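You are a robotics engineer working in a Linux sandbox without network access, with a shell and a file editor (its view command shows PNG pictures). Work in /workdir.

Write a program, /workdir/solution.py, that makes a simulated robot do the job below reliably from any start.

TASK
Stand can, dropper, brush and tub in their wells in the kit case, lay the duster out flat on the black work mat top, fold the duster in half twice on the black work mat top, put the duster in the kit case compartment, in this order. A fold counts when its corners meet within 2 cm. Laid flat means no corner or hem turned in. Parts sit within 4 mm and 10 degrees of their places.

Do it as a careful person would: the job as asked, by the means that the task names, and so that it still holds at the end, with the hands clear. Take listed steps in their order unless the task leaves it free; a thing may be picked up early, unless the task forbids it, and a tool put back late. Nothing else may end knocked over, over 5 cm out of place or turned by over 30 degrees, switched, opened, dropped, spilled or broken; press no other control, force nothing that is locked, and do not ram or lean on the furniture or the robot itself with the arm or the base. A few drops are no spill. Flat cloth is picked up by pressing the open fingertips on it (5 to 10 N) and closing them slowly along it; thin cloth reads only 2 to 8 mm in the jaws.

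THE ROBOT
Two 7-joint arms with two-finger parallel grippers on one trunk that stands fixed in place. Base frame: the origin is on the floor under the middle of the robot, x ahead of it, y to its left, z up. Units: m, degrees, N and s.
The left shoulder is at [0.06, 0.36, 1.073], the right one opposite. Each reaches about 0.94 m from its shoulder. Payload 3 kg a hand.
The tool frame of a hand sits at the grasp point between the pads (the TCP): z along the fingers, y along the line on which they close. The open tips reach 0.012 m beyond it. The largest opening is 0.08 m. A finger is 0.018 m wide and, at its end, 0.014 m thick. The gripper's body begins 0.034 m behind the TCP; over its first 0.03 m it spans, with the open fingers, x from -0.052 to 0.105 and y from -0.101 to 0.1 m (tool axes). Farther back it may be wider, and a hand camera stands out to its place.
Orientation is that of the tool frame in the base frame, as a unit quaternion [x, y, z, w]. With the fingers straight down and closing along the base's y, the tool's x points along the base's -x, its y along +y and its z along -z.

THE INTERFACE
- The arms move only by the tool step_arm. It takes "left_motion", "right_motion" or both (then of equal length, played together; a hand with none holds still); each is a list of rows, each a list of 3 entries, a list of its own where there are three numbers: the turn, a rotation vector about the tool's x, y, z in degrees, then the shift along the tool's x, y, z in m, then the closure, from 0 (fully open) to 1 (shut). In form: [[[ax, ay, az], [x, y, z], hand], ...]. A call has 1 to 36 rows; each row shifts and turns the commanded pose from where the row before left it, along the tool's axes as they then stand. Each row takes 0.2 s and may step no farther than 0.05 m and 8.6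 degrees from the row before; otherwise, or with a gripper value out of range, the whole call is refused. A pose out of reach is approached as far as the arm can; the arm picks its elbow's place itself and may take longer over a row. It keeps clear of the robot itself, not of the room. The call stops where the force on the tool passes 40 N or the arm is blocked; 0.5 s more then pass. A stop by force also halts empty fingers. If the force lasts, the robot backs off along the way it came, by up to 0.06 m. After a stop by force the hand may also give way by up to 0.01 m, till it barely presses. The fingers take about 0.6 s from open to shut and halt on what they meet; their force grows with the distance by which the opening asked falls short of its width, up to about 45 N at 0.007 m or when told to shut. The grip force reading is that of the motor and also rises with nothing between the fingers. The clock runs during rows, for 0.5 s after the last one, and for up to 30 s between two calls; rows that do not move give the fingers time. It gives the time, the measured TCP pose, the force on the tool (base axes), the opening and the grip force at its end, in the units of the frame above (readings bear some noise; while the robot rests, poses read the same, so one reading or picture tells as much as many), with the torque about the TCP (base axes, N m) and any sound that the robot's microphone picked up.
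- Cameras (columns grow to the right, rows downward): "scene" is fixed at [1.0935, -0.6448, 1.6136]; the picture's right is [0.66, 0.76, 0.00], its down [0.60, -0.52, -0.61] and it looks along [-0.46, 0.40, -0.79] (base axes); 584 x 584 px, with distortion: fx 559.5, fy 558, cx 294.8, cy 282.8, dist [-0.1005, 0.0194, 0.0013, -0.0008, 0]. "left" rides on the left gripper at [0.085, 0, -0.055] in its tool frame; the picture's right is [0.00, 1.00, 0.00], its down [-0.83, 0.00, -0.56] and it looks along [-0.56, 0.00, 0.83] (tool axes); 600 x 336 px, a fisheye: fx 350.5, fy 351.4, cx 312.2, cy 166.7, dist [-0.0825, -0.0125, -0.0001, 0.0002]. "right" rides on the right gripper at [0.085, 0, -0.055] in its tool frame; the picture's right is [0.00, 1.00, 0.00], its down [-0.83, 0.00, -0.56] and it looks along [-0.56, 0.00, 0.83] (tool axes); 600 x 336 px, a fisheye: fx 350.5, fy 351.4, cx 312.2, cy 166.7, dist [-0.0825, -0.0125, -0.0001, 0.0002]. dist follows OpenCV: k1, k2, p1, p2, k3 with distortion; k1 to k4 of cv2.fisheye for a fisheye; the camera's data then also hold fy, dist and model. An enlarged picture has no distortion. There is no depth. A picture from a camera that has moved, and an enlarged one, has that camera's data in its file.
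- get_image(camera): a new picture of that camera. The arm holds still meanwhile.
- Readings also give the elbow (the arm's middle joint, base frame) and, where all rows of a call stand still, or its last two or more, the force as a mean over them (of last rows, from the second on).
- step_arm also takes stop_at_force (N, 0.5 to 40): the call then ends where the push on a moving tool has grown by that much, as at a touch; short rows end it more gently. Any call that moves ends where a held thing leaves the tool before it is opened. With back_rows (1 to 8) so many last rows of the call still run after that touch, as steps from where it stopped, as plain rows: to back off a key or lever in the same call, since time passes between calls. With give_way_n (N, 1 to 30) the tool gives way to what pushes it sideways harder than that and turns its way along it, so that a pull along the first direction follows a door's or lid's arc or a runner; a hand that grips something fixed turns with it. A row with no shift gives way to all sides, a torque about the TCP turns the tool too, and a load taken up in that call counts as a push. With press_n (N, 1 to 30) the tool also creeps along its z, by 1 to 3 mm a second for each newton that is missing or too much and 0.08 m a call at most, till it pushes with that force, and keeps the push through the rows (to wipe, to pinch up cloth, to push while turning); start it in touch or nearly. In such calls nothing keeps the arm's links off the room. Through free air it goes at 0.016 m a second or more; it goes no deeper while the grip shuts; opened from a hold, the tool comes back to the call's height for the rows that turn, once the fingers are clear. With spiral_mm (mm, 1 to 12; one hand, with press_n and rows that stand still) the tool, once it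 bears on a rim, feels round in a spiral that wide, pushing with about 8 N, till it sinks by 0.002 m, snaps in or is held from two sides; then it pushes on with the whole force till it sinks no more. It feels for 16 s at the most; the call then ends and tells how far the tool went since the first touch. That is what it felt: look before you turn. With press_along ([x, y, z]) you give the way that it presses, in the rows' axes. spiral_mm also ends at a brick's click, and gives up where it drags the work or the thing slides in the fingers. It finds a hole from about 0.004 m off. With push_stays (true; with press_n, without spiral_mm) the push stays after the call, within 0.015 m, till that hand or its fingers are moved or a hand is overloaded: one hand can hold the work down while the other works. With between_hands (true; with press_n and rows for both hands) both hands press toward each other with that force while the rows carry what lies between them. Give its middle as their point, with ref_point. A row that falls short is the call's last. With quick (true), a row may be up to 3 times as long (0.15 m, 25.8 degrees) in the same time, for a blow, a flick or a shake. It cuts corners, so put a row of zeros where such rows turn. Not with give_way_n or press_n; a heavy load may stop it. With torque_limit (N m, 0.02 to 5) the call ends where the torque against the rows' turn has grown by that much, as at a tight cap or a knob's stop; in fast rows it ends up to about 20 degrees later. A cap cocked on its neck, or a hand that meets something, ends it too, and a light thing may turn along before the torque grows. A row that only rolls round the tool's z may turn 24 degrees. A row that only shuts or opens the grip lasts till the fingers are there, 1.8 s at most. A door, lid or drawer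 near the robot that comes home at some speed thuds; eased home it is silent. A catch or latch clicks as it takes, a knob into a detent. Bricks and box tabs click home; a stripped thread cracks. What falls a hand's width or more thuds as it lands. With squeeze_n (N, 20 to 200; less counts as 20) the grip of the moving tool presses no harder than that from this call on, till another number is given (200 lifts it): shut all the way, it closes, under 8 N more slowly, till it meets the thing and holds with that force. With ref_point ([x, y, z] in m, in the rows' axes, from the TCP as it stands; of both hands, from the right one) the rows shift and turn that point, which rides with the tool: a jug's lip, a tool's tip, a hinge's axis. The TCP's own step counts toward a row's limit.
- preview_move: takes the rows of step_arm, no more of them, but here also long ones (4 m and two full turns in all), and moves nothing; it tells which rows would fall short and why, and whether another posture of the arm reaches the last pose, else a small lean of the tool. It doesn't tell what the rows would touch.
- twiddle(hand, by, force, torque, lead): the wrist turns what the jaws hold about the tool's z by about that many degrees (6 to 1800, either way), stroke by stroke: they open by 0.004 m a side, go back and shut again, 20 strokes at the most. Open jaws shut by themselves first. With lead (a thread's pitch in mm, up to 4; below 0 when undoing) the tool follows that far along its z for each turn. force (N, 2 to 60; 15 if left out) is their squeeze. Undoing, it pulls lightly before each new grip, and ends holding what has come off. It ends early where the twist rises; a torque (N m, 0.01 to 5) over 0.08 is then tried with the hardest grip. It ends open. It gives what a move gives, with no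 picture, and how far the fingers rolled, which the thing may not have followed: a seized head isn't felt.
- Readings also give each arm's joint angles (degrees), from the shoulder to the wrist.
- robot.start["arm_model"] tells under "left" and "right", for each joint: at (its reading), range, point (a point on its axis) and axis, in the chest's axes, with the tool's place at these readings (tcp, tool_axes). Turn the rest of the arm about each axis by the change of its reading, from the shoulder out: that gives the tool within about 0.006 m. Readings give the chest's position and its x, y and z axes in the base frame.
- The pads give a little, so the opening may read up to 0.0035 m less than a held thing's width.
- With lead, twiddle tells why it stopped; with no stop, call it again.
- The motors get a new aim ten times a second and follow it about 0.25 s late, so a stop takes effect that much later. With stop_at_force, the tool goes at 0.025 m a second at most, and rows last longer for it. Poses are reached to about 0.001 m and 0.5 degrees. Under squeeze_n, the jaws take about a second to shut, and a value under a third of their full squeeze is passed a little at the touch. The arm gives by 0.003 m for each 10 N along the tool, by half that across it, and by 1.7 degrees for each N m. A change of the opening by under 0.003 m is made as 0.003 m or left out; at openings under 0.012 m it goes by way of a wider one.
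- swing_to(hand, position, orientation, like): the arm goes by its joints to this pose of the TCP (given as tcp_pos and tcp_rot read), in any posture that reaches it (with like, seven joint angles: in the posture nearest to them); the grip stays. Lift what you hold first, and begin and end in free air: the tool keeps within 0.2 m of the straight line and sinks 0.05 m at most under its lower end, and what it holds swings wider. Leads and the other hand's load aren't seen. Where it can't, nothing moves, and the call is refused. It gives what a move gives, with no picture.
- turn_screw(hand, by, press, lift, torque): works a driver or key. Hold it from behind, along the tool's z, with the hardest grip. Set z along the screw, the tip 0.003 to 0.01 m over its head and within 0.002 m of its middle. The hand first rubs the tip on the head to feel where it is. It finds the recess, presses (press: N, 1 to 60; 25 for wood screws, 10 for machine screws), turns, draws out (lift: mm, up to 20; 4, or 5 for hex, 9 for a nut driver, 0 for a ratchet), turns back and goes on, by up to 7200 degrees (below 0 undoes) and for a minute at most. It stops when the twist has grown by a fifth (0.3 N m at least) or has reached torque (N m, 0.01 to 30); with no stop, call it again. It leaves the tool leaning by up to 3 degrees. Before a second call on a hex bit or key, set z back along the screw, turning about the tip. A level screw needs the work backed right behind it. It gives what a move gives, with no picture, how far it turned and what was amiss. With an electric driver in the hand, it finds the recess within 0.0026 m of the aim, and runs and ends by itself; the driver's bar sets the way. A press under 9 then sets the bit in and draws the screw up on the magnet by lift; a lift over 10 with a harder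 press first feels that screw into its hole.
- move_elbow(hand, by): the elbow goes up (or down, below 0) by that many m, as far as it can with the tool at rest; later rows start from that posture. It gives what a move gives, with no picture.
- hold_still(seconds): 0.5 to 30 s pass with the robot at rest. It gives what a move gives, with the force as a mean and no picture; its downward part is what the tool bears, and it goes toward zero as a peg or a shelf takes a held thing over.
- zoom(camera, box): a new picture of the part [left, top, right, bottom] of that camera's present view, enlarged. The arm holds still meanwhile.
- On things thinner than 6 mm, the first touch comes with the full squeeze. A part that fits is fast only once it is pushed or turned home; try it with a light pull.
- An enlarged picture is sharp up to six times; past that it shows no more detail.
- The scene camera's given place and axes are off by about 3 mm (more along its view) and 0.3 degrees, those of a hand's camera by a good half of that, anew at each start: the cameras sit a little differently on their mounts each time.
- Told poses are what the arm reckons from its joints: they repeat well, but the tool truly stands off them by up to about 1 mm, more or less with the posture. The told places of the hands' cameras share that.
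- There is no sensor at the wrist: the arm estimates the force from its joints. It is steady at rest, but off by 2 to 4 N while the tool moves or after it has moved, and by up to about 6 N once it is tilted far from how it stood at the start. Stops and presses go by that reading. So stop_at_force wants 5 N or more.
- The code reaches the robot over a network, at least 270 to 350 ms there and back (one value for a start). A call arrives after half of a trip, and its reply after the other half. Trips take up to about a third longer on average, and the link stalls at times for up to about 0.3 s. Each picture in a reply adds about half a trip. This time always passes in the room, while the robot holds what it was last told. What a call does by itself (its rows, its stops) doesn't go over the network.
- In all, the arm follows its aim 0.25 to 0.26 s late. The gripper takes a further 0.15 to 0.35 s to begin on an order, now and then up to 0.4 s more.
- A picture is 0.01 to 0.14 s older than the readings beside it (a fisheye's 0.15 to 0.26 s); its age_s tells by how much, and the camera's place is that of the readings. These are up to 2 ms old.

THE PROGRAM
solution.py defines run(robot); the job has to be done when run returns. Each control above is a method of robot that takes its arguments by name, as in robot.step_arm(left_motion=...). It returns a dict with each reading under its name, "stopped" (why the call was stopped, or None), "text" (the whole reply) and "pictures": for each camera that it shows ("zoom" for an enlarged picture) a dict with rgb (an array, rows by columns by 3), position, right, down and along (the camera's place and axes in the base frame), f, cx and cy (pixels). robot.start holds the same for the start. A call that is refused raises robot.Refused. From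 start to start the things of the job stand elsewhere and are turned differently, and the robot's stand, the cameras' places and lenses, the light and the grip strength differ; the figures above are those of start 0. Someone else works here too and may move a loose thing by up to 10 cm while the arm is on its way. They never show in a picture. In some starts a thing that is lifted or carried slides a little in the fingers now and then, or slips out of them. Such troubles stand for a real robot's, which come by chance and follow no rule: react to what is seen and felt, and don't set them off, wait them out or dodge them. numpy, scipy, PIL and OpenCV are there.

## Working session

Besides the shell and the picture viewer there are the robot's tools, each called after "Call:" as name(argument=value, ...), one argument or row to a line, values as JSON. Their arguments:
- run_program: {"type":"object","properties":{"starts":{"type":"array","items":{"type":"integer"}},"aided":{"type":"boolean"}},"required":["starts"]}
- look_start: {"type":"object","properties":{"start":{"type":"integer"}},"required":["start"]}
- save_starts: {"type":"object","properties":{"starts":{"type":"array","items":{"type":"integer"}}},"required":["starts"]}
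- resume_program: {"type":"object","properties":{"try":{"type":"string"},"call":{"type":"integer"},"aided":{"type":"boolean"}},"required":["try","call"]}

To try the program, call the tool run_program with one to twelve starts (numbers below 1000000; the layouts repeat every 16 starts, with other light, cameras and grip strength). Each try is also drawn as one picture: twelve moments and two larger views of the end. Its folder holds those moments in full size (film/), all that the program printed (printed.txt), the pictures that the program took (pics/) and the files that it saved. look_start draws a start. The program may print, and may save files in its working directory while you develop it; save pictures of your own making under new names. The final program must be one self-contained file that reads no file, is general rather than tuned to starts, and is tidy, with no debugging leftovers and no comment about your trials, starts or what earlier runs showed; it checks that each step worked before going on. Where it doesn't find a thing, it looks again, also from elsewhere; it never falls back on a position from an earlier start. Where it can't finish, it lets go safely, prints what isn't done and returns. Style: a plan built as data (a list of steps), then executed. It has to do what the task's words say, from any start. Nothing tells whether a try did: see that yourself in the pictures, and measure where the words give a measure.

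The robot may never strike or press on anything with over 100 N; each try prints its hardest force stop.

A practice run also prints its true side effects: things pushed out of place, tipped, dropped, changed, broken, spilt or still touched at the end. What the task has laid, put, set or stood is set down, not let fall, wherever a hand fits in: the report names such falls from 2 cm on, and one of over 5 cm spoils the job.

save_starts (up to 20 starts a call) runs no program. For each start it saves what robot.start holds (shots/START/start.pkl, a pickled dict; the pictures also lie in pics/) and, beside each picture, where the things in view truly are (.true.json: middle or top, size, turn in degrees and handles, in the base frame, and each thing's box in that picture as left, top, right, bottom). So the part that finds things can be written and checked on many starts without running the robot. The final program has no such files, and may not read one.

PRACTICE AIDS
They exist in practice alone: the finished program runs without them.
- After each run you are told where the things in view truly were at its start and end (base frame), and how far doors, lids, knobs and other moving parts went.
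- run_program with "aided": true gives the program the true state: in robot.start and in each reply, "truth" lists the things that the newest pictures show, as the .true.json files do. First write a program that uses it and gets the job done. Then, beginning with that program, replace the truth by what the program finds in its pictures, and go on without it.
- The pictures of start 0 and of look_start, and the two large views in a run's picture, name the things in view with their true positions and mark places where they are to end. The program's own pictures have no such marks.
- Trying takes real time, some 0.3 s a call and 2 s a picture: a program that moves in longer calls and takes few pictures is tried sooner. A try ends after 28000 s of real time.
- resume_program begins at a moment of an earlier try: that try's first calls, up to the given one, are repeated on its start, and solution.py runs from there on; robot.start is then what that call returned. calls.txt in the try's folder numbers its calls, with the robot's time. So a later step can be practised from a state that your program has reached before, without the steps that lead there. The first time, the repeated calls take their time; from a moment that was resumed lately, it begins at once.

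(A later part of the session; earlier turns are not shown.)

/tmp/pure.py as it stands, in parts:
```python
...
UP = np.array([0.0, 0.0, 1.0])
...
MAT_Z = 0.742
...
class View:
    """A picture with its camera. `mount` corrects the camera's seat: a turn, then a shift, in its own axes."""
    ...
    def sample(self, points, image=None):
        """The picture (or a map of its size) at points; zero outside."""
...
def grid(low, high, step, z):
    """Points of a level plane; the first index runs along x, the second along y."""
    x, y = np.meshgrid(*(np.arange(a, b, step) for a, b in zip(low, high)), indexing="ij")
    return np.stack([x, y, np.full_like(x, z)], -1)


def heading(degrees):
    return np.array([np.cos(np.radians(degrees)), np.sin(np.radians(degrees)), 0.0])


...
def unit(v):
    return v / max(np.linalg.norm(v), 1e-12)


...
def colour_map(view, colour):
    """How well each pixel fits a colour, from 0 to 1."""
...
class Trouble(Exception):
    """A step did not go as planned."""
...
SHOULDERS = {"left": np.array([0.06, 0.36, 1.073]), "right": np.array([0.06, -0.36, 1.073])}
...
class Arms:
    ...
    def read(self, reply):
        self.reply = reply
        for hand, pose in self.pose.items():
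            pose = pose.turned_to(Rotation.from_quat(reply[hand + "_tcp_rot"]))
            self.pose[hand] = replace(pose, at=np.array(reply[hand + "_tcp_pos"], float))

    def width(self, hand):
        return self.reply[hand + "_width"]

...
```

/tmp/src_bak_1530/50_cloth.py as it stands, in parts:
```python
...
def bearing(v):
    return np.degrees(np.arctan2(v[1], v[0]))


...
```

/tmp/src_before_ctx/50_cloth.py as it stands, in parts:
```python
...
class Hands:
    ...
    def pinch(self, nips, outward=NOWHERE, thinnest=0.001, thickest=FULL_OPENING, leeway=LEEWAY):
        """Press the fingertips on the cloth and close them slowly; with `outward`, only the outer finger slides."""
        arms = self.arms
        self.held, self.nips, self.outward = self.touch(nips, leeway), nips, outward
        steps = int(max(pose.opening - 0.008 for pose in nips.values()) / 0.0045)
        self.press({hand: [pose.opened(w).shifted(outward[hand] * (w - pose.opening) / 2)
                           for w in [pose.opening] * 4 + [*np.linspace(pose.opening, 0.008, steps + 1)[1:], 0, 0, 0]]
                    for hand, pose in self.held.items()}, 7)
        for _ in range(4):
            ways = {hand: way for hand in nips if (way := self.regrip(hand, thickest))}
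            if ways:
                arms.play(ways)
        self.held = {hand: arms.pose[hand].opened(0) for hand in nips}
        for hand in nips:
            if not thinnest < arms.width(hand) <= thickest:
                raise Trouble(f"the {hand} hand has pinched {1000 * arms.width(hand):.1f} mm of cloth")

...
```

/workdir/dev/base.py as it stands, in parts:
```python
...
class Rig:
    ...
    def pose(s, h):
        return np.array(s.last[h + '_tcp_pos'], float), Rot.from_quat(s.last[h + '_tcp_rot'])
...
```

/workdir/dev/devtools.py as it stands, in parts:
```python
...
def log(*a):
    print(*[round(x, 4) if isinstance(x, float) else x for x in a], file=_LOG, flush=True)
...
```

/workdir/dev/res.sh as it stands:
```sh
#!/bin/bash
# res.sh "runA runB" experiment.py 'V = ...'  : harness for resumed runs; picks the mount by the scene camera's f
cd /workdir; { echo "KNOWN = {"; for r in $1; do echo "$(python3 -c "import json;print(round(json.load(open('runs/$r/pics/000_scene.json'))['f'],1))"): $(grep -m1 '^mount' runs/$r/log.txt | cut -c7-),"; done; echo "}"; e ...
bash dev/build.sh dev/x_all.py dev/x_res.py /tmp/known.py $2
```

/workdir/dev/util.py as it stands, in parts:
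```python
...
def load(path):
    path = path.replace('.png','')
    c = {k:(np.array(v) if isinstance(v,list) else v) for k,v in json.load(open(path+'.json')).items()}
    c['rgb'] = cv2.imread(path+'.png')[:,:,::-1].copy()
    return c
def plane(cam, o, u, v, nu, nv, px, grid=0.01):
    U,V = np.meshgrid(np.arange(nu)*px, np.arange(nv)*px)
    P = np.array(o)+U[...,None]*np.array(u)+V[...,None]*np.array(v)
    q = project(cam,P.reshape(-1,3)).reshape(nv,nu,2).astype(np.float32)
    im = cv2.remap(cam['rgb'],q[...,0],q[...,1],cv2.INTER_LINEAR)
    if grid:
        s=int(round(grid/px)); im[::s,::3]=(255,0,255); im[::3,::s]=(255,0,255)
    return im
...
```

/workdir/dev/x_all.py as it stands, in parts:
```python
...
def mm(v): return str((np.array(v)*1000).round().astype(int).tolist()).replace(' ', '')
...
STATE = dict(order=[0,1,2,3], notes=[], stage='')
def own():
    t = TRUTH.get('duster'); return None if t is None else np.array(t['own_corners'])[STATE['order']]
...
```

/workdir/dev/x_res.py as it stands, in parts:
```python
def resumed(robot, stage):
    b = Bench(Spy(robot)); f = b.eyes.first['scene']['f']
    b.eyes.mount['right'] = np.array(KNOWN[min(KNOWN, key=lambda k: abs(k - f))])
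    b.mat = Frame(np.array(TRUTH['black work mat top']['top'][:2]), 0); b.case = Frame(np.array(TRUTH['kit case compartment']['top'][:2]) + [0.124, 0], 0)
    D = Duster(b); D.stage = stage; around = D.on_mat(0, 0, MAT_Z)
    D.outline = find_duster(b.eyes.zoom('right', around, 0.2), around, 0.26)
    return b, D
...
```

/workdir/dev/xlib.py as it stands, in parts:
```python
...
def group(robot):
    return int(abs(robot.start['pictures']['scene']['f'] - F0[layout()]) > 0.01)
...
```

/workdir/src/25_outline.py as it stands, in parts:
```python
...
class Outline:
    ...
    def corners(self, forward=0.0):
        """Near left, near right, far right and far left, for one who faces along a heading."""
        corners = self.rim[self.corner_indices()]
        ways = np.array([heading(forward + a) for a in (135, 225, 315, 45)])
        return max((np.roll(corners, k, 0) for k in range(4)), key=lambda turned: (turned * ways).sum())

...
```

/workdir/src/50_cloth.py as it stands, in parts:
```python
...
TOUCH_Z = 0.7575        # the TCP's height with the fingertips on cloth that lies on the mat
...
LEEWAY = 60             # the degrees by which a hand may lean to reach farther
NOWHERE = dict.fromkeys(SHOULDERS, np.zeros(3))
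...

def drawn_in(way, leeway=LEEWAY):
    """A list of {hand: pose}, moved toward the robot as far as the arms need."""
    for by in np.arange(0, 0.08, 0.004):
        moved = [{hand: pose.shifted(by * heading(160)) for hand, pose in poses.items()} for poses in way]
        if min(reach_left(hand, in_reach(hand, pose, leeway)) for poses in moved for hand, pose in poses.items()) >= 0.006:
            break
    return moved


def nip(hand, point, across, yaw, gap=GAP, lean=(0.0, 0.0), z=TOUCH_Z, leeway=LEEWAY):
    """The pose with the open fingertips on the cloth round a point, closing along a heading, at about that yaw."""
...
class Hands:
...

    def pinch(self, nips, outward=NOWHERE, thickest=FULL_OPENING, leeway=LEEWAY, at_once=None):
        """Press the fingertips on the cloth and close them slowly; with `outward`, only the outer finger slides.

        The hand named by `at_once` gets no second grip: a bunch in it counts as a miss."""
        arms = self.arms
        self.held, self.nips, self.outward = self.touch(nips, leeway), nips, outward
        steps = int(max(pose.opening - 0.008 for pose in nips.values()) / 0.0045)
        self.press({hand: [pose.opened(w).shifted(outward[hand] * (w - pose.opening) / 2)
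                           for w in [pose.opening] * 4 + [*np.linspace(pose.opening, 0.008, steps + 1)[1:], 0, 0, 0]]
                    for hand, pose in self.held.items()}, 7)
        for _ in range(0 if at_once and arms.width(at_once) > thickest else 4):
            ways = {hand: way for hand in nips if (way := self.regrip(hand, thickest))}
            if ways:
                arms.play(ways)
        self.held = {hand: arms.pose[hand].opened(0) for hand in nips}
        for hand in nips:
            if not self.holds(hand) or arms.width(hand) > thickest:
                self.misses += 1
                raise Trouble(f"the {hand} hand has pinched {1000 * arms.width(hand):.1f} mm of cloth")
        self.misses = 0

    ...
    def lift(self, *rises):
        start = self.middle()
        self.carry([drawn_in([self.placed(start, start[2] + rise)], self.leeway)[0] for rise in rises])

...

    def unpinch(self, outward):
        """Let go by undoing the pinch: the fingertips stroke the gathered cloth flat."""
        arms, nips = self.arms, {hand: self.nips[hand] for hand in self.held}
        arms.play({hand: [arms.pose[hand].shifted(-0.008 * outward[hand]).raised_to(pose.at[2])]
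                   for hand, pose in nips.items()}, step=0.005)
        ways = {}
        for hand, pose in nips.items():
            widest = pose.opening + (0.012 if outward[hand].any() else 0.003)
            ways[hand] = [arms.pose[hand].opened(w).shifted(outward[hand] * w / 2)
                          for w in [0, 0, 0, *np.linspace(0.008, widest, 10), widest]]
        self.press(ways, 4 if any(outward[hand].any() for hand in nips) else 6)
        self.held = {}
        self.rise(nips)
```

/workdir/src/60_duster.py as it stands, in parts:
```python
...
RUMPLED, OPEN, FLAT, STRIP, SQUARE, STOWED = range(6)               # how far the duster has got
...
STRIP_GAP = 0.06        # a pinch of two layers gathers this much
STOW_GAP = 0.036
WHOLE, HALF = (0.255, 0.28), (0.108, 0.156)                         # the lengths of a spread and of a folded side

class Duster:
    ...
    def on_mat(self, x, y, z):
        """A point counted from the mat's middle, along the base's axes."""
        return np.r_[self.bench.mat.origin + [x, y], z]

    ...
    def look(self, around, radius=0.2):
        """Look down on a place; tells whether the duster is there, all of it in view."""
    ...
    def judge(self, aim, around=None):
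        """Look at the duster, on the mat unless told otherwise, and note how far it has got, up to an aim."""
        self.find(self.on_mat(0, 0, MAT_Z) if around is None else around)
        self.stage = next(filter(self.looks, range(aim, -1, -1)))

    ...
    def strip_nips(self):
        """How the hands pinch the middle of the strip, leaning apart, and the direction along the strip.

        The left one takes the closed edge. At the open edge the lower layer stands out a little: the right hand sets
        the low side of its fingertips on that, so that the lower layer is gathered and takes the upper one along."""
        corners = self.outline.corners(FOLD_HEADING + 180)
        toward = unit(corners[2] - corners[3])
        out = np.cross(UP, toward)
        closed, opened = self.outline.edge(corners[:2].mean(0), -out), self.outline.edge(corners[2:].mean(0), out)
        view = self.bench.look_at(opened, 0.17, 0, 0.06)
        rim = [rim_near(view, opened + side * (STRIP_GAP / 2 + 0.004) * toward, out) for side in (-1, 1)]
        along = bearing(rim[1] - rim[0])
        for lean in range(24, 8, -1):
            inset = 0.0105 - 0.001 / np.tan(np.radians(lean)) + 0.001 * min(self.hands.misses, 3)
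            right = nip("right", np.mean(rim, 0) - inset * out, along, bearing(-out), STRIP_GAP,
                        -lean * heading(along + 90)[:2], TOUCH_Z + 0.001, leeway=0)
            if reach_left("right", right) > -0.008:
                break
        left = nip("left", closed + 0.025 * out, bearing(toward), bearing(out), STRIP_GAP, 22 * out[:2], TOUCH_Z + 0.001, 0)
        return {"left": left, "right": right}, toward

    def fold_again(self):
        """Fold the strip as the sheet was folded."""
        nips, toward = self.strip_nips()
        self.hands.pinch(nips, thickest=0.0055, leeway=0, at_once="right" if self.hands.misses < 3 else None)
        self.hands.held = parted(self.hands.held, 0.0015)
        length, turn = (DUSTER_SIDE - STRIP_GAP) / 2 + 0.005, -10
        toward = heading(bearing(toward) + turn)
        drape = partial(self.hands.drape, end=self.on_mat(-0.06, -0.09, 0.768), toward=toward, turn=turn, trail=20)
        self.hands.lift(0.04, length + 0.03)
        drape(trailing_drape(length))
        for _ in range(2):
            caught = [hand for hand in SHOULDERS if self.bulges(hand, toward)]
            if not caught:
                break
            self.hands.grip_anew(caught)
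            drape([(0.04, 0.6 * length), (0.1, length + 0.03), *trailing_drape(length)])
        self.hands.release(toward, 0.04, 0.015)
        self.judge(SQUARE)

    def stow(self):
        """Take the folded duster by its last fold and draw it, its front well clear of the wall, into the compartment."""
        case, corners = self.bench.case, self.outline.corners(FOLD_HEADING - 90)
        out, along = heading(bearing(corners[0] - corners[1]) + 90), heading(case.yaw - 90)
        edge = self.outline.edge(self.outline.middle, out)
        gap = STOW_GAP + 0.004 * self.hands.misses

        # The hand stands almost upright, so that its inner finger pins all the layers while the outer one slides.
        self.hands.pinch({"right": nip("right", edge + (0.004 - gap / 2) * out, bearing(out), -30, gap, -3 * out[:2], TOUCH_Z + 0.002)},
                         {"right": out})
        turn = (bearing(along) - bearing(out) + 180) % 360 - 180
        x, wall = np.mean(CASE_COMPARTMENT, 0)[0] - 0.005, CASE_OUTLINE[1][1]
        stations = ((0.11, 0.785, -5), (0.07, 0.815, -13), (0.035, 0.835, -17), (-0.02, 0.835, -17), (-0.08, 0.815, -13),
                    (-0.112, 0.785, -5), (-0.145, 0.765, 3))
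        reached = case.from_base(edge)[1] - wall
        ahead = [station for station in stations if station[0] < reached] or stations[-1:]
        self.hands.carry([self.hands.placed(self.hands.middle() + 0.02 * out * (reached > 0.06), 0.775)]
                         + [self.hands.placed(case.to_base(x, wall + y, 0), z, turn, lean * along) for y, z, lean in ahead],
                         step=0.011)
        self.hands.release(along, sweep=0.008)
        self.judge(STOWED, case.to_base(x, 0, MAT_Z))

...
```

View /workdir/runs/099_start251/film.png

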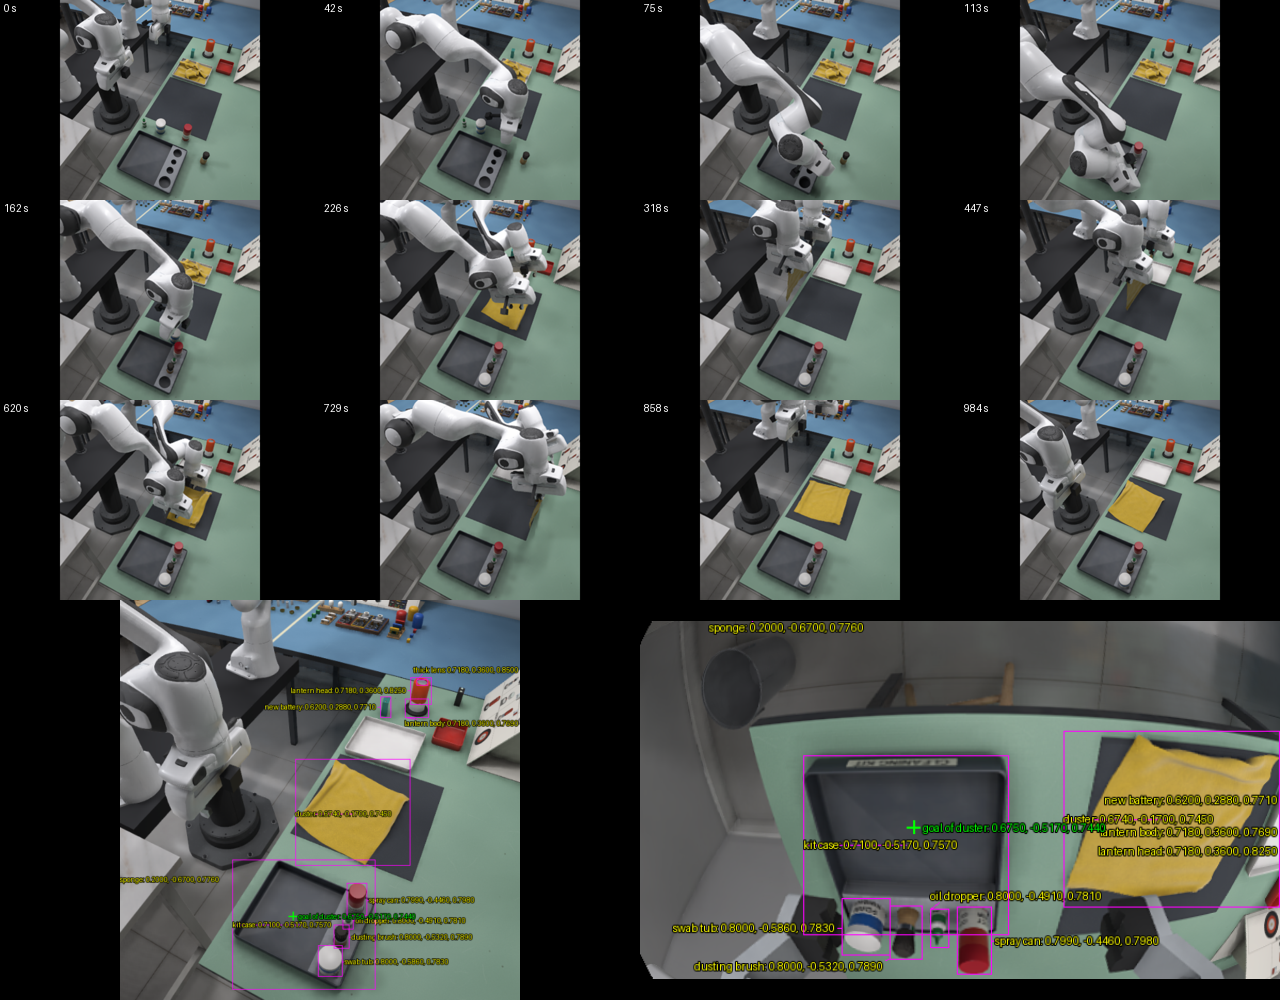

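```bash
cd /workdir; grep -E "JUDGE|=====|TROUBLE" runs/099_start251/log.txt | sed -n '/open the duster/,$p' | sed -E "s/\{'name'.*'own_corners'//" | cut -c1-220; python3 - <<'E'
import glob,re,cv2,numpy as np
L=open('/workdir/runs/099_start251/log.txt').read().splitlines()
ns=[]
for i,l in enumerate(L):
    if 'JUDGE' in l: ns.append(int(re.match(r'#(\d+)',L[i-1]).group(1)))
print(ns)
fs=sorted(glob.glob('/workdir/runs/099_start251/pics/*_zoom.png'))
print([f.split('/')[-1][:3] for f in fs])
fs=fs[-len(ns):][:20]
ims=[cv2.resize(cv2.imread(f),(300,300)) for f in fs]
while len(ims)%5: ims.append(ims[0]*0)
cv2.imwrite('/tmp/m.png',np.vstack([np.hstack(ims[i:i+5]) for i in range(0,len(ims),5)]))
E
```

```text
===== open the duster out on the mat call 112
   JUDGE 1 1 0.783 99 : [[0.779, -0.019, 0.748], [0.8, -0.285, 0.743], [0.624, -0.25, 0.743], [0.67, 0.011, 0.743]], 'lies_open': 0.79}
===== lay the duster flat call 127
   JUDGE 1 1 0.936 96 : [[0.845, 0.015, 0.743], [0.866, -0.251, 0.743], [0.597, -0.267, 0.743], [0.588, -0.018, 0.751]], 'lies_open': 0.97}
   JUDGE 2 1 0.945 102 : [[0.826, 0.023, 0.743], [0.856, -0.242, 0.743], [0.588, -0.266, 0.743], [0.57, -0.018, 0.751]], 'lies_open': 0.97}
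   JUDGE 2 1 0.947 100 : [[0.817, 0.025, 0.743], [0.848, -0.239, 0.743], [0.58, -0.264, 0.743], [0.56, -0.017, 0.751]], 'lies_open': 0.97}
===== recover lay the duster flat call 150
   JUDGE 0 0 0.946 104 : [[0.817, 0.025, 0.743], [0.848, -0.239, 0.743], [0.58, -0.264, 0.743], [0.56, -0.017, 0.751]], 'lies_open': 0.97}
===== open the duster out on the mat call 153
   JUDGE 1 1 0.871 95 : [[0.624, 0.011, 0.744], [0.607, -0.256, 0.743], [0.821, -0.27, 0.745], [0.812, -0.012, 0.758]], 'lies_open': 0.86}
===== lay the duster flat call 164
   JUDGE 1 1 0.99 129 : [[0.592, 0.003, 0.743], [0.602, -0.266, 0.743], [0.87, -0.251, 0.743], [0.85, 0.007, 0.743]], 'lies_open': 0.99}
   JUDGE 2 1 0.999 129 : [[0.568, 0.0, 0.743], [0.593, -0.268, 0.743], [0.861, -0.245, 0.743], [0.833, 0.013, 0.743]], 'lies_open': 1.0}
   JUDGE 2 1 1.001 124 : [[0.565, 0.0, 0.743], [0.585, -0.269, 0.743], [0.854, -0.249, 0.743], [0.831, 0.01, 0.743]], 'lies_open': 1.0}
===== recover lay the duster flat call 188
   JUDGE 0 0 1.001 126 : [[0.565, 0.0, 0.743], [0.585, -0.269, 0.743], [0.854, -0.249, 0.743], [0.831, 0.01, 0.743]], 'lies_open': 1.0}
===== open the duster out on the mat call 191
   JUDGE 1 1 0.832 117 : [[0.795, 0.003, 0.746], [0.782, -0.26, 0.745], [0.609, -0.254, 0.743], [0.632, 0.005, 0.756]], 'lies_open': 0.83}
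===== lay the duster flat call 202
   JUDGE 1 1 0.941 94 : [[0.848, 0.014, 0.746], [0.864, -0.251, 0.744], [0.596, -0.269, 0.743], [0.587, -0.019, 0.749]], 'lies_open': 0.98}
   JUDGE 2 1 0.949 99 : [[0.837, 0.02, 0.745], [0.856, -0.244, 0.744], [0.587, -0.266, 0.743], [0.576, -0.016, 0.75]], 'lies_open': 0.96}
   JUDGE 2 1 0.948 96 : [[0.827, 0.024, 0.745], [0.847, -0.241, 0.744], [0.579, -0.263, 0.743], [0.567, -0.013, 0.751]], 'lies_open': 0.97}
===== recover lay the duster flat call 225
   JUDGE 0 0 0.948 99 : [[0.827, 0.024, 0.745], [0.847, -0.241, 0.744], [0.579, -0.263, 0.743], [0.567, -0.013, 0.751]], 'lies_open': 0.97}
===== open the duster out on the mat call 228
   JUDGE 1 1 0.757 99 : [[0.696, 0.007, 0.747], [0.661, -0.258, 0.743], [0.823, -0.268, 0.745], [0.815, -0.014, 0.761]], 'lies_open': 0.78}
===== lay the duster flat call 240
   JUDGE 1 1 0.793 128 : [[0.596, -0.033, 0.745], [0.67, -0.264, 0.743], [0.855, -0.236, 0.743], [0.796, 0.017, 0.743]], 'lies_open': 0.8}
===== recover lay the duster flat call 253
   JUDGE 0 0 0.792 129 : [[0.596, -0.033, 0.745], [0.67, -0.264, 0.743], [0.855, -0.236, 0.743], [0.796, 0.017, 0.743]], 'lies_open': 0.8}
===== open the duster out on the mat call 256
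   JUDGE 1 1 0.669 112 : [[0.783, -0.006, 0.759], [0.803, -0.254, 0.744], [0.663, -0.276, 0.743], [0.667, -0.017, 0.755]], 'lies_open': 0.65}
===== lay the duster flat call 267
   JUDGE 1 1 0.93 118 : [[0.843, 0.019, 0.743], [0.857, -0.241, 0.743], [0.596, -0.265, 0.743], [0.587, -0.016, 0.748]], 'lies_open': 0.95}
   JUDGE 2 1 0.942 118 : [[0.826, 0.027, 0.742], [0.848, -0.232, 0.743], [0.589, -0.264, 0.743], [0.573, -0.015, 0.75]], 'lies_open': 0.96}
   JUDGE 2 1 0.94 117 : [[0.816, 0.029, 0.741], [0.84, -0.229, 0.743], [0.582, -0.263, 0.743], [0.563, -0.015, 0.75]], 'lies_open': 0.97}
===== recover lay the duster flat call 290
   JUDGE 0 0 0.939 119 : [[0.816, 0.029, 0.741], [0.84, -0.229, 0.743], [0.582, -0.263, 0.743], [0.563, -0.015, 0.75]], 'lies_open': 0.97}
===== open the duster out on the mat call 293
   JUDGE 1 1 0.683 108 : [[0.642, 0.004, 0.759], [0.647, -0.239, 0.743], [0.789, -0.268, 0.745], [0.787, -0.018, 0.748]], 'lies_open': 0.69}
===== lay the duster flat call 304
   JUDGE 1 1 0.903 128 : [[0.589, 0.0, 0.755], [0.601, -0.242, 0.743], [0.818, -0.298, 0.743], [0.848, -0.039, 0.743]], 'lies_open': 0.92}
   JUDGE 2 1 0.929 125 : [[0.571, 0.005, 0.752], [0.57, -0.248, 0.743], [0.79, -0.305, 0.743], [0.831, -0.048, 0.743]], 'lies_open': 0.94}
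   JUDGE 2 1 0.926 123 : [[0.564, 0.007, 0.751], [0.544, -0.244, 0.741], [0.759, -0.319, 0.743], [0.819, -0.065, 0.743]], 'lies_open': 0.94}
===== recover lay the duster flat call 327
   JUDGE 0 0 0.926 129 : [[0.564, 0.007, 0.751], [0.544, -0.244, 0.741], [0.759, -0.319, 0.743], [0.819, -0.065, 0.743]], 'lies_open': 0.94}
===== open the duster out on the mat call 330
   JUDGE 1 1 0.811 118 : [[0.799, -0.006, 0.756], [0.795, -0.254, 0.744], [0.628, -0.279, 0.743], [0.634, -0.019, 0.756]], 'lies_open': 0.77}
===== lay the duster flat call 341
   JUDGE 1 1 0.943 122 : [[0.846, 0.016, 0.743], [0.857, -0.237, 0.744], [0.599, -0.268, 0.743], [0.589, -0.018, 0.752]], 'lies_open': 0.96}
   JUDGE 2 1 0.944 120 : [[0.828, 0.021, 0.743], [0.845, -0.232, 0.744], [0.587, -0.264, 0.743], [0.572, -0.018, 0.751]], 'lies_open': 0.95}
   JUDGE 2 1 0.948 121 : [[0.818, 0.02, 0.743], [0.836, -0.233, 0.744], [0.579, -0.27, 0.743], [0.561, -0.022, 0.752]], 'lies_open': 0.96}
===== recover lay the duster flat call 364
   JUDGE 0 0 0.948 119 : [[0.818, 0.02, 0.743], [0.836, -0.233, 0.744], [0.579, -0.27, 0.743], [0.561, -0.022, 0.752]], 'lies_open': 0.96}
===== open the duster out on the mat call 367
   JUDGE 1 1 0.805 134 : [[0.625, 0.01, 0.753], [0.62, -0.242, 0.755], [0.796, -0.265, 0.745], [0.783, -0.013, 0.749]], 'lies_open': 0.78}
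===== lay the duster flat call 378
   JUDGE 1 1 0.899 124 : [[0.586, -0.008, 0.753], [0.653, -0.246, 0.743], [0.864, -0.262, 0.744], [0.849, -0.003, 0.743]], 'lies_open': 0.9}
   JUDGE 2 1 0.888 120 : [[0.57, -0.013, 0.752], [0.612, -0.253, 0.743], [0.822, -0.293, 0.744], [0.831, -0.033, 0.743]], 'lies_open': 0.91}
   JUDGE 2 1 0.886 117 : [[0.56, -0.013, 0.751], [0.575, -0.257, 0.743], [0.777, -0.322, 0.744], [0.817, -0.064, 0.743]], 'lies_open': 0.91}
===== recover lay the duster flat call 401
   JUDGE 0 0 0.887 124 : [[0.56, -0.013, 0.751], [0.575, -0.257, 0.743], [0.777, -0.322, 0.744], [0.817, -0.064, 0.743]], 'lies_open': 0.91}
[127, 138, 144, 150, 153, 164, 176, 182, 188, 191, 202, 213, 219, 225, 228, 240, 253, 256, 267, 278, 284, 290, 293, 304, 315, 321, 327, 330, 341, 352, 358, 364, 367, 378, 389, 395, 401, 404]
['005', '008', '010', '013', '015', '018', '019', '024', '029', '031', '043', '048', '053', '056', '067', '072', '077', '080', '091', '096', '105', '108', '110', '112', '115', '120', '124', '127', '137', '142', '155', '168', '175', '182', '185', '188', '198', '212', '219', '226', '229', '231', '241', '253', '260', '267', '270', '272', '283', '297', '300', '302', '312', '324', '331', '337', '340', '342', '352', '364', '370', '377', '380', '382', '391', '403', '410', '416', '419', '421', '431', '442', '449', '455', '458']
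```

View /tmp/m.png

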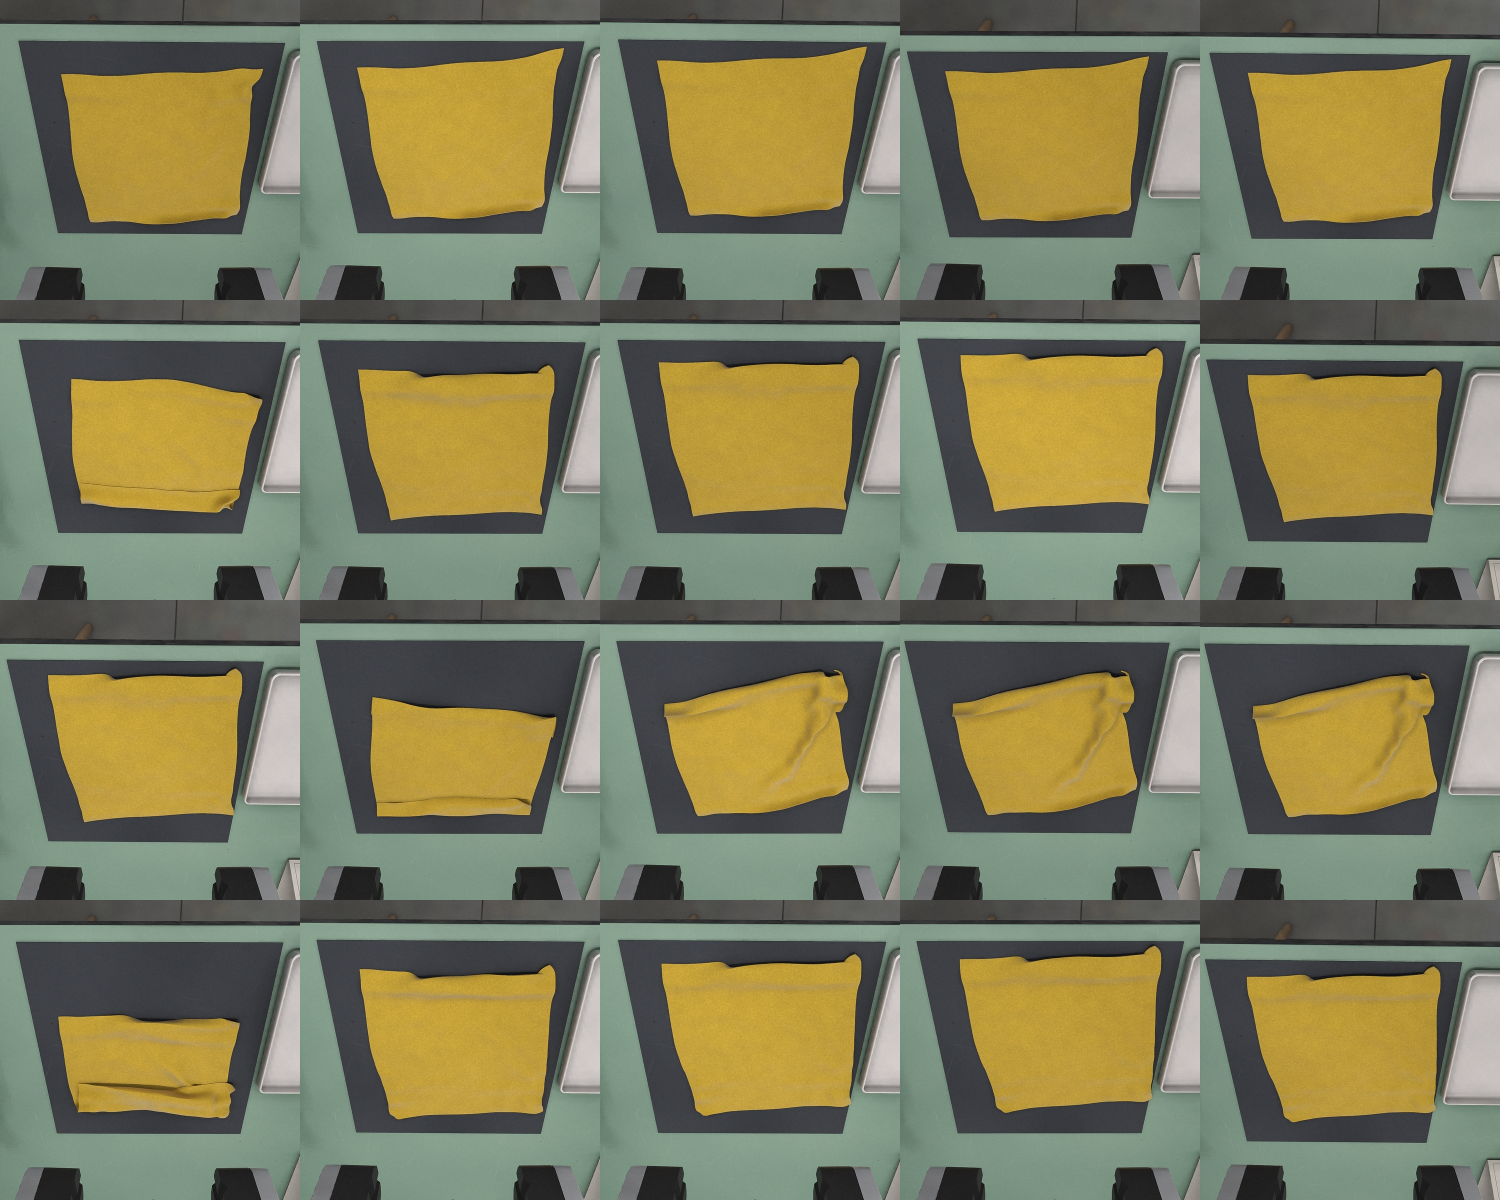

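```bash
cd /workdir; cat src/10_view.py | sed -n '1,70p'; python3 - <<'E'
import glob,re,cv2,numpy as np,json
rows=[]
for s in (241,244,254,247):
    d=f'/workdir/runs/099_start{s}'
    L=sorted(glob.glob(d+'/pics/*_left.png')); R=sorted(glob.glob(d+'/pics/*_right.png'))
    pairs=[(l,l.replace('_left','_right').replace(l.split('/')[-1][:3],f"{int(l.split('/')[-1][:3])+1:03d}")) for l in L]
    pairs=[p for p in pairs if p[1] in R]
    print(s,[(p[0][-12:], round(json.load(open(p[0][:-3]+'json'))['position'][2],3)) for p in pairs])
    p=max([p for p in pairs if json.load(open(p[0][:-3]+'json'))['position'][2]<0.9], key=lambda p: json.load(open(p[0][:-3]+'json'))['position'][2])
    rows.append(np.hstack([cv2.imread(x) for x in p]))
cv2.imwrite('/tmp/m.png',np.vstack(rows))
E
```

```text
# ---------------------------------------------------------------- pictures

class View:
    """A picture with its camera. `mount` corrects the camera's seat: a turn, then a shift, in its own axes."""

    def __init__(self, picture, mount=None):
        self.picture = picture
        self.rgb = picture["rgb"].astype(np.float32)
        self.focal = np.array([picture["f"], picture.get("fy", picture["f"])], float)
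        self.middle = np.array([picture["cx"], picture["cy"]], float)
        self.dist = picture.get("dist")
        self.fisheye = picture.get("model") == "fisheye"
        self.seat(mount)

    def seat(self, mount):
        told = np.array([self.picture[k] for k in ("right", "down", "along")], float).T
        self.axes, self.origin = told, np.array(self.picture["position"], float)
        if mount is not None:
            self.axes = told @ Rotation.from_rotvec(mount[:3]).as_matrix()
            self.origin = self.origin + told @ mount[3:]

    def project(self, points):
        """Pixels of points (..., 3); far outside the picture for what the lens cannot see."""
        local = (np.asarray(points, float) - self.origin) @ self.axes
        flat = local[..., :2] / np.maximum(local[..., 2:], 1e-6)
        r2 = (flat ** 2).sum(-1, keepdims=True)
        k = self.dist
        if k is not None and self.fisheye:
            r = np.sqrt(r2) + 1e-12
            t = np.arctan(r)
            flat = flat * t * np.polyval([k[3], k[2], k[1], k[0], 1], t * t) / r
        elif k is not None:
            tangential = np.array([k[3], k[2]])
            flat = flat * (np.polyval([k[4], k[1], k[0], 1], r2) + 2 * (flat @ tangential)[..., None]) + r2 * tangential
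        return np.where(r2 < (6.0 if self.fisheye else 2.0), self.middle + self.focal * flat, -1e4)

    def shows(self, points, border=1):
        pixels = self.project(points)
        return ((pixels >= border) & (pixels <= np.array(self.rgb.shape[1::-1]) - 1 - border)).all(-1)

    def sample(self, points, image=None):
        """The picture (or a map of its size) at points; zero outside."""
        image = self.rgb if image is None else image
        pixels = self.project(points).astype(np.float32)
        listed = pixels.reshape(-1, 2)
        padded = np.resize(listed, (len(listed) // 512 + 1, 512, 2))
        values = cv2.remap(image, padded, None, cv2.INTER_LINEAR)
        return values.reshape(-1, *image.shape[2:])[:len(listed)].reshape(pixels.shape[:-1] + image.shape[2:])


def grid(low, high, step, z):
    """Points of a level plane; the first index runs along x, the second along y."""
    x, y = np.meshgrid(*(np.arange(a, b, step) for a, b in zip(low, high)), indexing="ij")
    return np.stack([x, y, np.full_like(x, z)], -1)


def heading(degrees):
    return np.array([np.cos(np.radians(degrees)), np.sin(np.radians(degrees)), 0.0])


def bearing(v):
    return np.degrees(np.arctan2(v[1], v[0]))


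def unit(v):
    return v / max(np.linalg.norm(v), 1e-12)


def ramp(x, low, high):
    return np.clip((x - low) / (high - low), 0.0, 1.0)
241 [('176_left.png', 0.813), ('182_left.png', 0.785), ('187_left.png', 0.784)]
244 [('175_left.png', 0.81), ('180_left.png', 0.784), ('186_left.png', 0.784)]
254 [('177_left.png', 0.82), ('182_left.png', 0.785), ('188_left.png', 0.786)]
247 [('200_left.png', 0.814), ('205_left.png', 0.783)]
```

View /tmp/m.png

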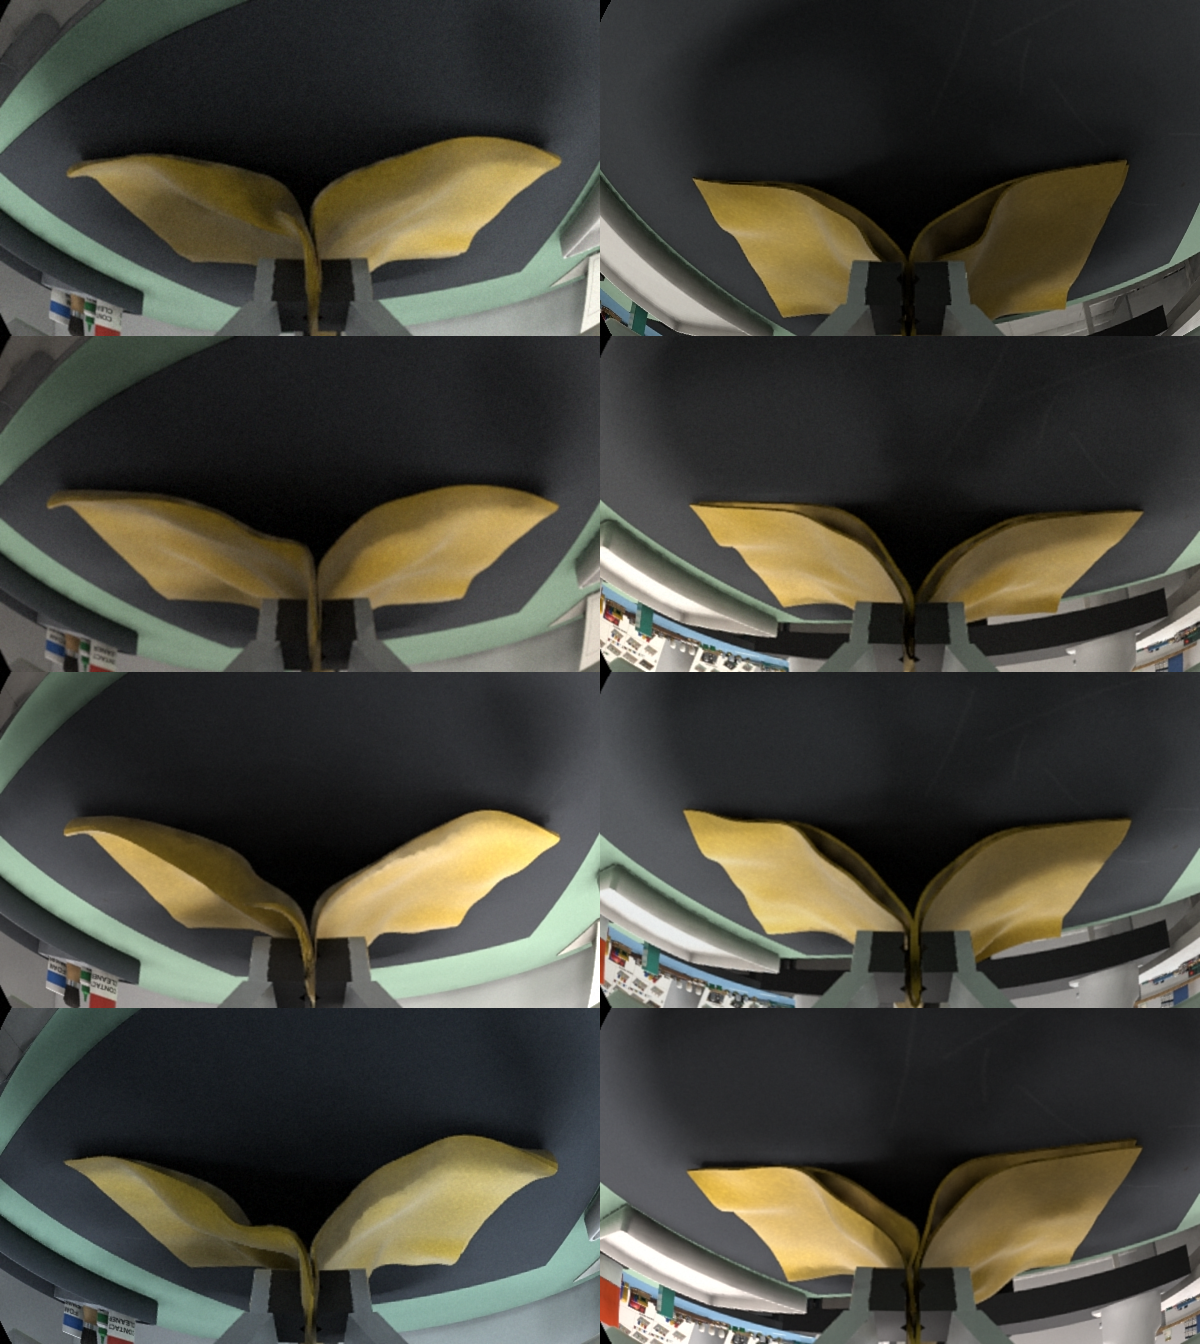

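```bash
cd /workdir; cat > dev/t_g.py <<'E'
import sys,glob,json,re,numpy as np,cv2
src=''.join(open(f).read() for f in sorted(glob.glob('/workdir/src/[0-8]*.py'))); G={}; exec(src,G); globals().update(G)
def load(p,mount=None):
    j=json.load(open(p[:-3]+'json')); j['rgb']=cv2.imread(p)[...,::-1].copy(); return View(j,mount)
def tips(view, at, out):
    along=np.cross(UP,out); plane=grid(at[:2]-0.13,at[:2]+0.13,0.0005,MAT_Z+0.002)
    P=plane[(view.sample(plane,colour_map(view,'yellow'))>0.5)]; P=P[((P-at)@out>-0.04)]
    return [P[np.argmax(P@(s*along+0.7*out))] for s in (1,-1)]
for run in sys.argv[1:]:
  for d in sorted(glob.glob(f'/workdir/runs/{run}')):
    L=open(d+'/log.txt').read().splitlines(); R=[json.loads(l[4:]) for l in L if l.startswith('REC')]
    l=[r for r in R if r['tag']=='lift' and 'again' in r['stage'] and r['C']]; dr=[r for r in R if r['tag']=='draped']
    if not l: continue
    r=l[-1]; Lp=sorted(glob.glob(d+'/pics/*_left.png')); Rp=glob.glob(d+'/pics/*_right.png')
    pairs=[(p,p[:-12]+f"{int(p[-12:-9])+1:03d}_right.png") for p in Lp]; pairs=[p for p in pairs if p[1] in Rp and 0.797<json.load(open(p[0][:-3]+'json'))['position'][2]<0.9]
    ms=[np.array(eval(x[6:])) for x in L if x.startswith('mount')]
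    vl,vr=load(pairs[-1][0]),load(pairs[-1][1],ms[-1] if ms else None)
    left,right=np.array(r['left']),np.array(r['right']); u=unit((right-left)*[1,1,0]); t=np.cross(UP,u); C=np.array(r['C'])
    a,b=tips(vr,right,u); c,e=tips(vl,left,-u)
    def sk(C): C=np.array(C); A=C@heading(-30); return (A[0]+A[3]-A[1]-A[2])/2*1e3
    print(d[-3:], f"truth S {(C[[0,3]].mean(0)-C[[1,2]].mean(0))@u*1e3:4.0f} dt {(C.mean(0)-right)@t*2e3:4.0f} | right S {(a-b)@u*1e3:5.1f} dt {(a+b-2*right)@t*1e3:5.1f} span {(a-b)@t*1e3:4.0f} | left S {(e-c)@u*1e3:5.1f} dt {(e+c-2*left)@t*1e3:5.1f} span {(e-c)@t*1e3:4.0f} | eL-eR {(e+c-2*left)@t*1e3-(a+b-2*right)@t*1e3:5.1f} | skew first {sk(dr[0]['C']):4.0f} last {sk(dr[-1]['C']):4.0f}")
E
python3 dev/t_g.py '099_*'; cat dev/h.sh dev/x_h3.py
```

```text
241 truth S   -2 dt    3 | right S   2.0 dt   3.5 span  189 | left S  -3.1 dt  -9.6 span  229 | eL-eR -13.0 | skew first   -0 last   -0
243 truth S   -0 dt   -5 | right S   0.5 dt  -3.1 span  187 | left S  -6.3 dt -19.7 span  217 | eL-eR -16.5 | skew first    3 last    3
244 truth S   13 dt  -14 | right S  12.3 dt  -8.8 span  198 | left S  10.6 dt -13.2 span  235 | eL-eR  -4.4 | skew first   11 last   10
245 truth S   -1 dt    4 | right S   0.6 dt   5.5 span  190 | left S  -0.3 dt -16.8 span  234 | eL-eR -22.3 | skew first   13 last    7
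246 truth S    8 dt   -0 | right S  10.1 dt   3.7 span  209 | left S  12.9 dt   5.4 span  255 | eL-eR   1.7 | skew first    2 last   -1
247 truth S   -6 dt    9 | right S  -5.8 dt   6.5 span  184 | left S   8.7 dt   3.6 span  216 | eL-eR  -2.9 | skew first    3 last    3
249 truth S   -3 dt    6 | right S  -0.0 dt   5.2 span  182 | left S  -5.6 dt -17.9 span  224 | eL-eR -23.0 | skew first   13 last    7
252 truth S   -2 dt    5 | right S   1.0 dt   3.3 span  188 | left S   2.5 dt  -4.1 span  220 | eL-eR  -7.3 | skew first    5 last    4
253 truth S   -2 dt    3 | right S   0.7 dt   2.1 span  185 | left S  -9.3 dt -16.1 span  218 | eL-eR -18.2 | skew first    3 last    4
254 truth S   11 dt    2 | right S  13.6 dt   2.3 span  176 | left S  10.7 dt   1.7 span  248 | eL-eR  -0.6 | skew first   15 last   16
255 truth S   -2 dt    2 | right S  -1.8 dt   2.3 span  191 | left S -13.9 dt -14.8 span  245 | eL-eR -17.1 | skew first    4 last   -4
#!/bin/bash
cd /workdir; bash dev/res.sh "088_start213 088_start5 088_start216 088_start209 088_start7 088_start212" dev/$1.py "V = $2"
def run(robot):
    b, D = resumed(robot, STRIP); A = b.arms; H = D.hands; STATE['order'] = V.get('order', [3, 2, 1, 0])
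    corners = D.outline.corners(FOLD_HEADING + 180)
    closed, opened = corners[:2].mean(0), corners[2:].mean(0)
    toward = unit(corners[2] - corners[3]); across = np.cross(toward, UP)
    _sn = D.strip_nips
    def sn():
        N, t = _sn()
        for h, p, s in (('left', closed, -1), ('right', opened, 1)):
            tip = N[h].at + 0.012 * N[h].pointing; print(h, 'inset', round(s * (tip - p) @ across * 1e3, 1), 't', round((tip - p) @ toward * 1e3, 1), 'yaw', round(N[h].yaw - bearing(across), 1), np.round(N[h].lean), end=' ')
        return N, t
    D.strip_nips = sn
    _p = H.pinch
    def p(*a, **k):
        _p(*a, **k); print([round(A.width(h) * 1e3, 1) for h in SHOULDERS])
        for c in SHOULDERS: b.eyes.zoom(c, A.pose[c].at, 0.04)
    H.pinch = p
    D.fold_again(); print(*STATE['notes'])
```

```bash
cd /workdir; python3 - <<'E'
p='src/50_cloth.py'; s=open(p).read()
s=s.replace('''leeway=LEEWAY, at_once=None):
        """Press the fingertips on the cloth and close them slowly; with `outward`, only the outer finger slides.

        The hand named by `at_once` gets no second grip: a bunch in it counts as a miss."""''','''leeway=LEEWAY):
        """Press the fingertips on the cloth and close them slowly; with `outward`, only the outer finger slides."""''')
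s=s.replace("for _ in range(0 if at_once and arms.width(at_once) > thickest else 4):","for _ in range(4):")
s=s.replace('''    def unpinch(self, outward):
        """Let go by undoing the pinch: the fingertips stroke the gathered cloth flat."""''','''    def unpinch(self, outward, slack=0.0):
        """Let go by undoing the pinch: the fingertips stroke the gathered cloth, and some slack, flat."""''')
s=s.replace("widest = pose.opening + (0.012 if outward[hand].any() else 0.003)","widest = pose.opening + slack + (0.012 if outward[hand].any() else 0.003)")
open(p,'w').write(s)
p='src/60_duster.py'; s=open(p).read()
s=s.replace("0.001 / np.tan(np.radians(lean)) + 0.001 * min(self.hands.misses, 3)","0.001 / np.tan(np.radians(lean)) + 0.002 * min(self.hands.misses, 2)")
s=s.replace('''nip("right", np.mean(rim, 0) - inset * out, along,''','''nip("right", np.mean(rim, 0) - inset * out + 0.0015 * toward, along,''')
s=s.replace('''        left = nip("left", closed + 0.025 * out, bearing(toward), bearing(out), STRIP_GAP, 22 * out[:2], TOUCH_Z + 0.001, 0)
''','''        left = nip("left", closed + 0.0195 * out - 0.0015 * toward, bearing(toward), bearing(out), STRIP_GAP, 22 * out[:2],
                   TOUCH_Z + 0.001, leeway=0)
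''')
s=s.replace(', at_once="right" if self.hands.misses < 3 else None)',')')
s=s.replace("end=self.on_mat(-0.06, -0.09, 0.768)","end=self.on_mat(-0.06, -0.09, 0.766)")
s=s.replace("gap = STOW_GAP + 0.004 * self.hands.misses","gap = 0.036 + 0.004 * self.hands.misses").replace("STOW_GAP = 0.036\n","")
s=s.replace('''    def fold_again(self):''','''    def strip_ends(self):
        """Of the strip, held a little above the mat: how far its ends are askew, and how much longer one half is."""
        left, right = (self.arms.pose[hand].at for hand in SHOULDERS)
        out, view = unit((right - left) * [1, 1, 0]), self.eyes.look("right")
        along, plane = np.cross(UP, out), grid(right[:2] - 0.13, right[:2] + 0.13, 0.0005, MAT_Z + 0.002)
        cloth = plane[(view.sample(plane, colour_map(view, "yellow")) > 0.5) & ((plane - right) @ out > -0.04)] - right
        if not len(cloth):
            raise Trouble("the strip's ends are not to be seen")
        first, second = (cloth[np.argmax(cloth @ (side * along + 0.7 * out))] for side in (1, -1))
        return (first - second) @ out, (first + second) @ along

    def fold_again(self):''')
open(p,'w').write(s)
E
cat > dev/x_h4.py <<'E'
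def run(robot):
    b, D = resumed(robot, STRIP); A = b.arms; H = D.hands; STATE['order'] = V.get('order', [3, 2, 1, 0])
    for h in V['lifts']:
        N, t = D.strip_nips()
        H.pinch(N, thickest=0.0055, leeway=0); out = [f"w {A.width('left')*1e3:.1f}/{A.width('right')*1e3:.1f}"]; at = 0
        for z in h:
            if z: H.lift(z - at); at = z
            S = D.strip_ends(); C = own(); u = unit((A.pose['right'].at - A.pose['left'].at) * [1, 1, 0])
            out.append(f"h{z} S {S[0]*1e3:.1f} dt {S[1]*1e3:.1f} (true {(C[[0,3]].mean(0)-C[[1,2]].mean(0))@u*1e3:.0f}, span {np.linalg.norm(C[0]-C[1])*1e3:.0f})")
        H.unpinch(NOWHERE, 0.016); D.judge(STRIP); c = D.outline.corners()
        print(*out, '->', D.stage, round(D.outline.share, 3), mm(np.linalg.norm(c - np.roll(c, 1, 0), axis=1)), STATE['notes'][-1])
    if V.get('fold'): D.fold_again(); print(*STATE['notes'][-4:])
E
bash dev/h.sh x_h4 "dict(lifts=[(0,0.012,0.024),(0,0.012,0.024)], fold=1)"
```

```text
(no output)
```

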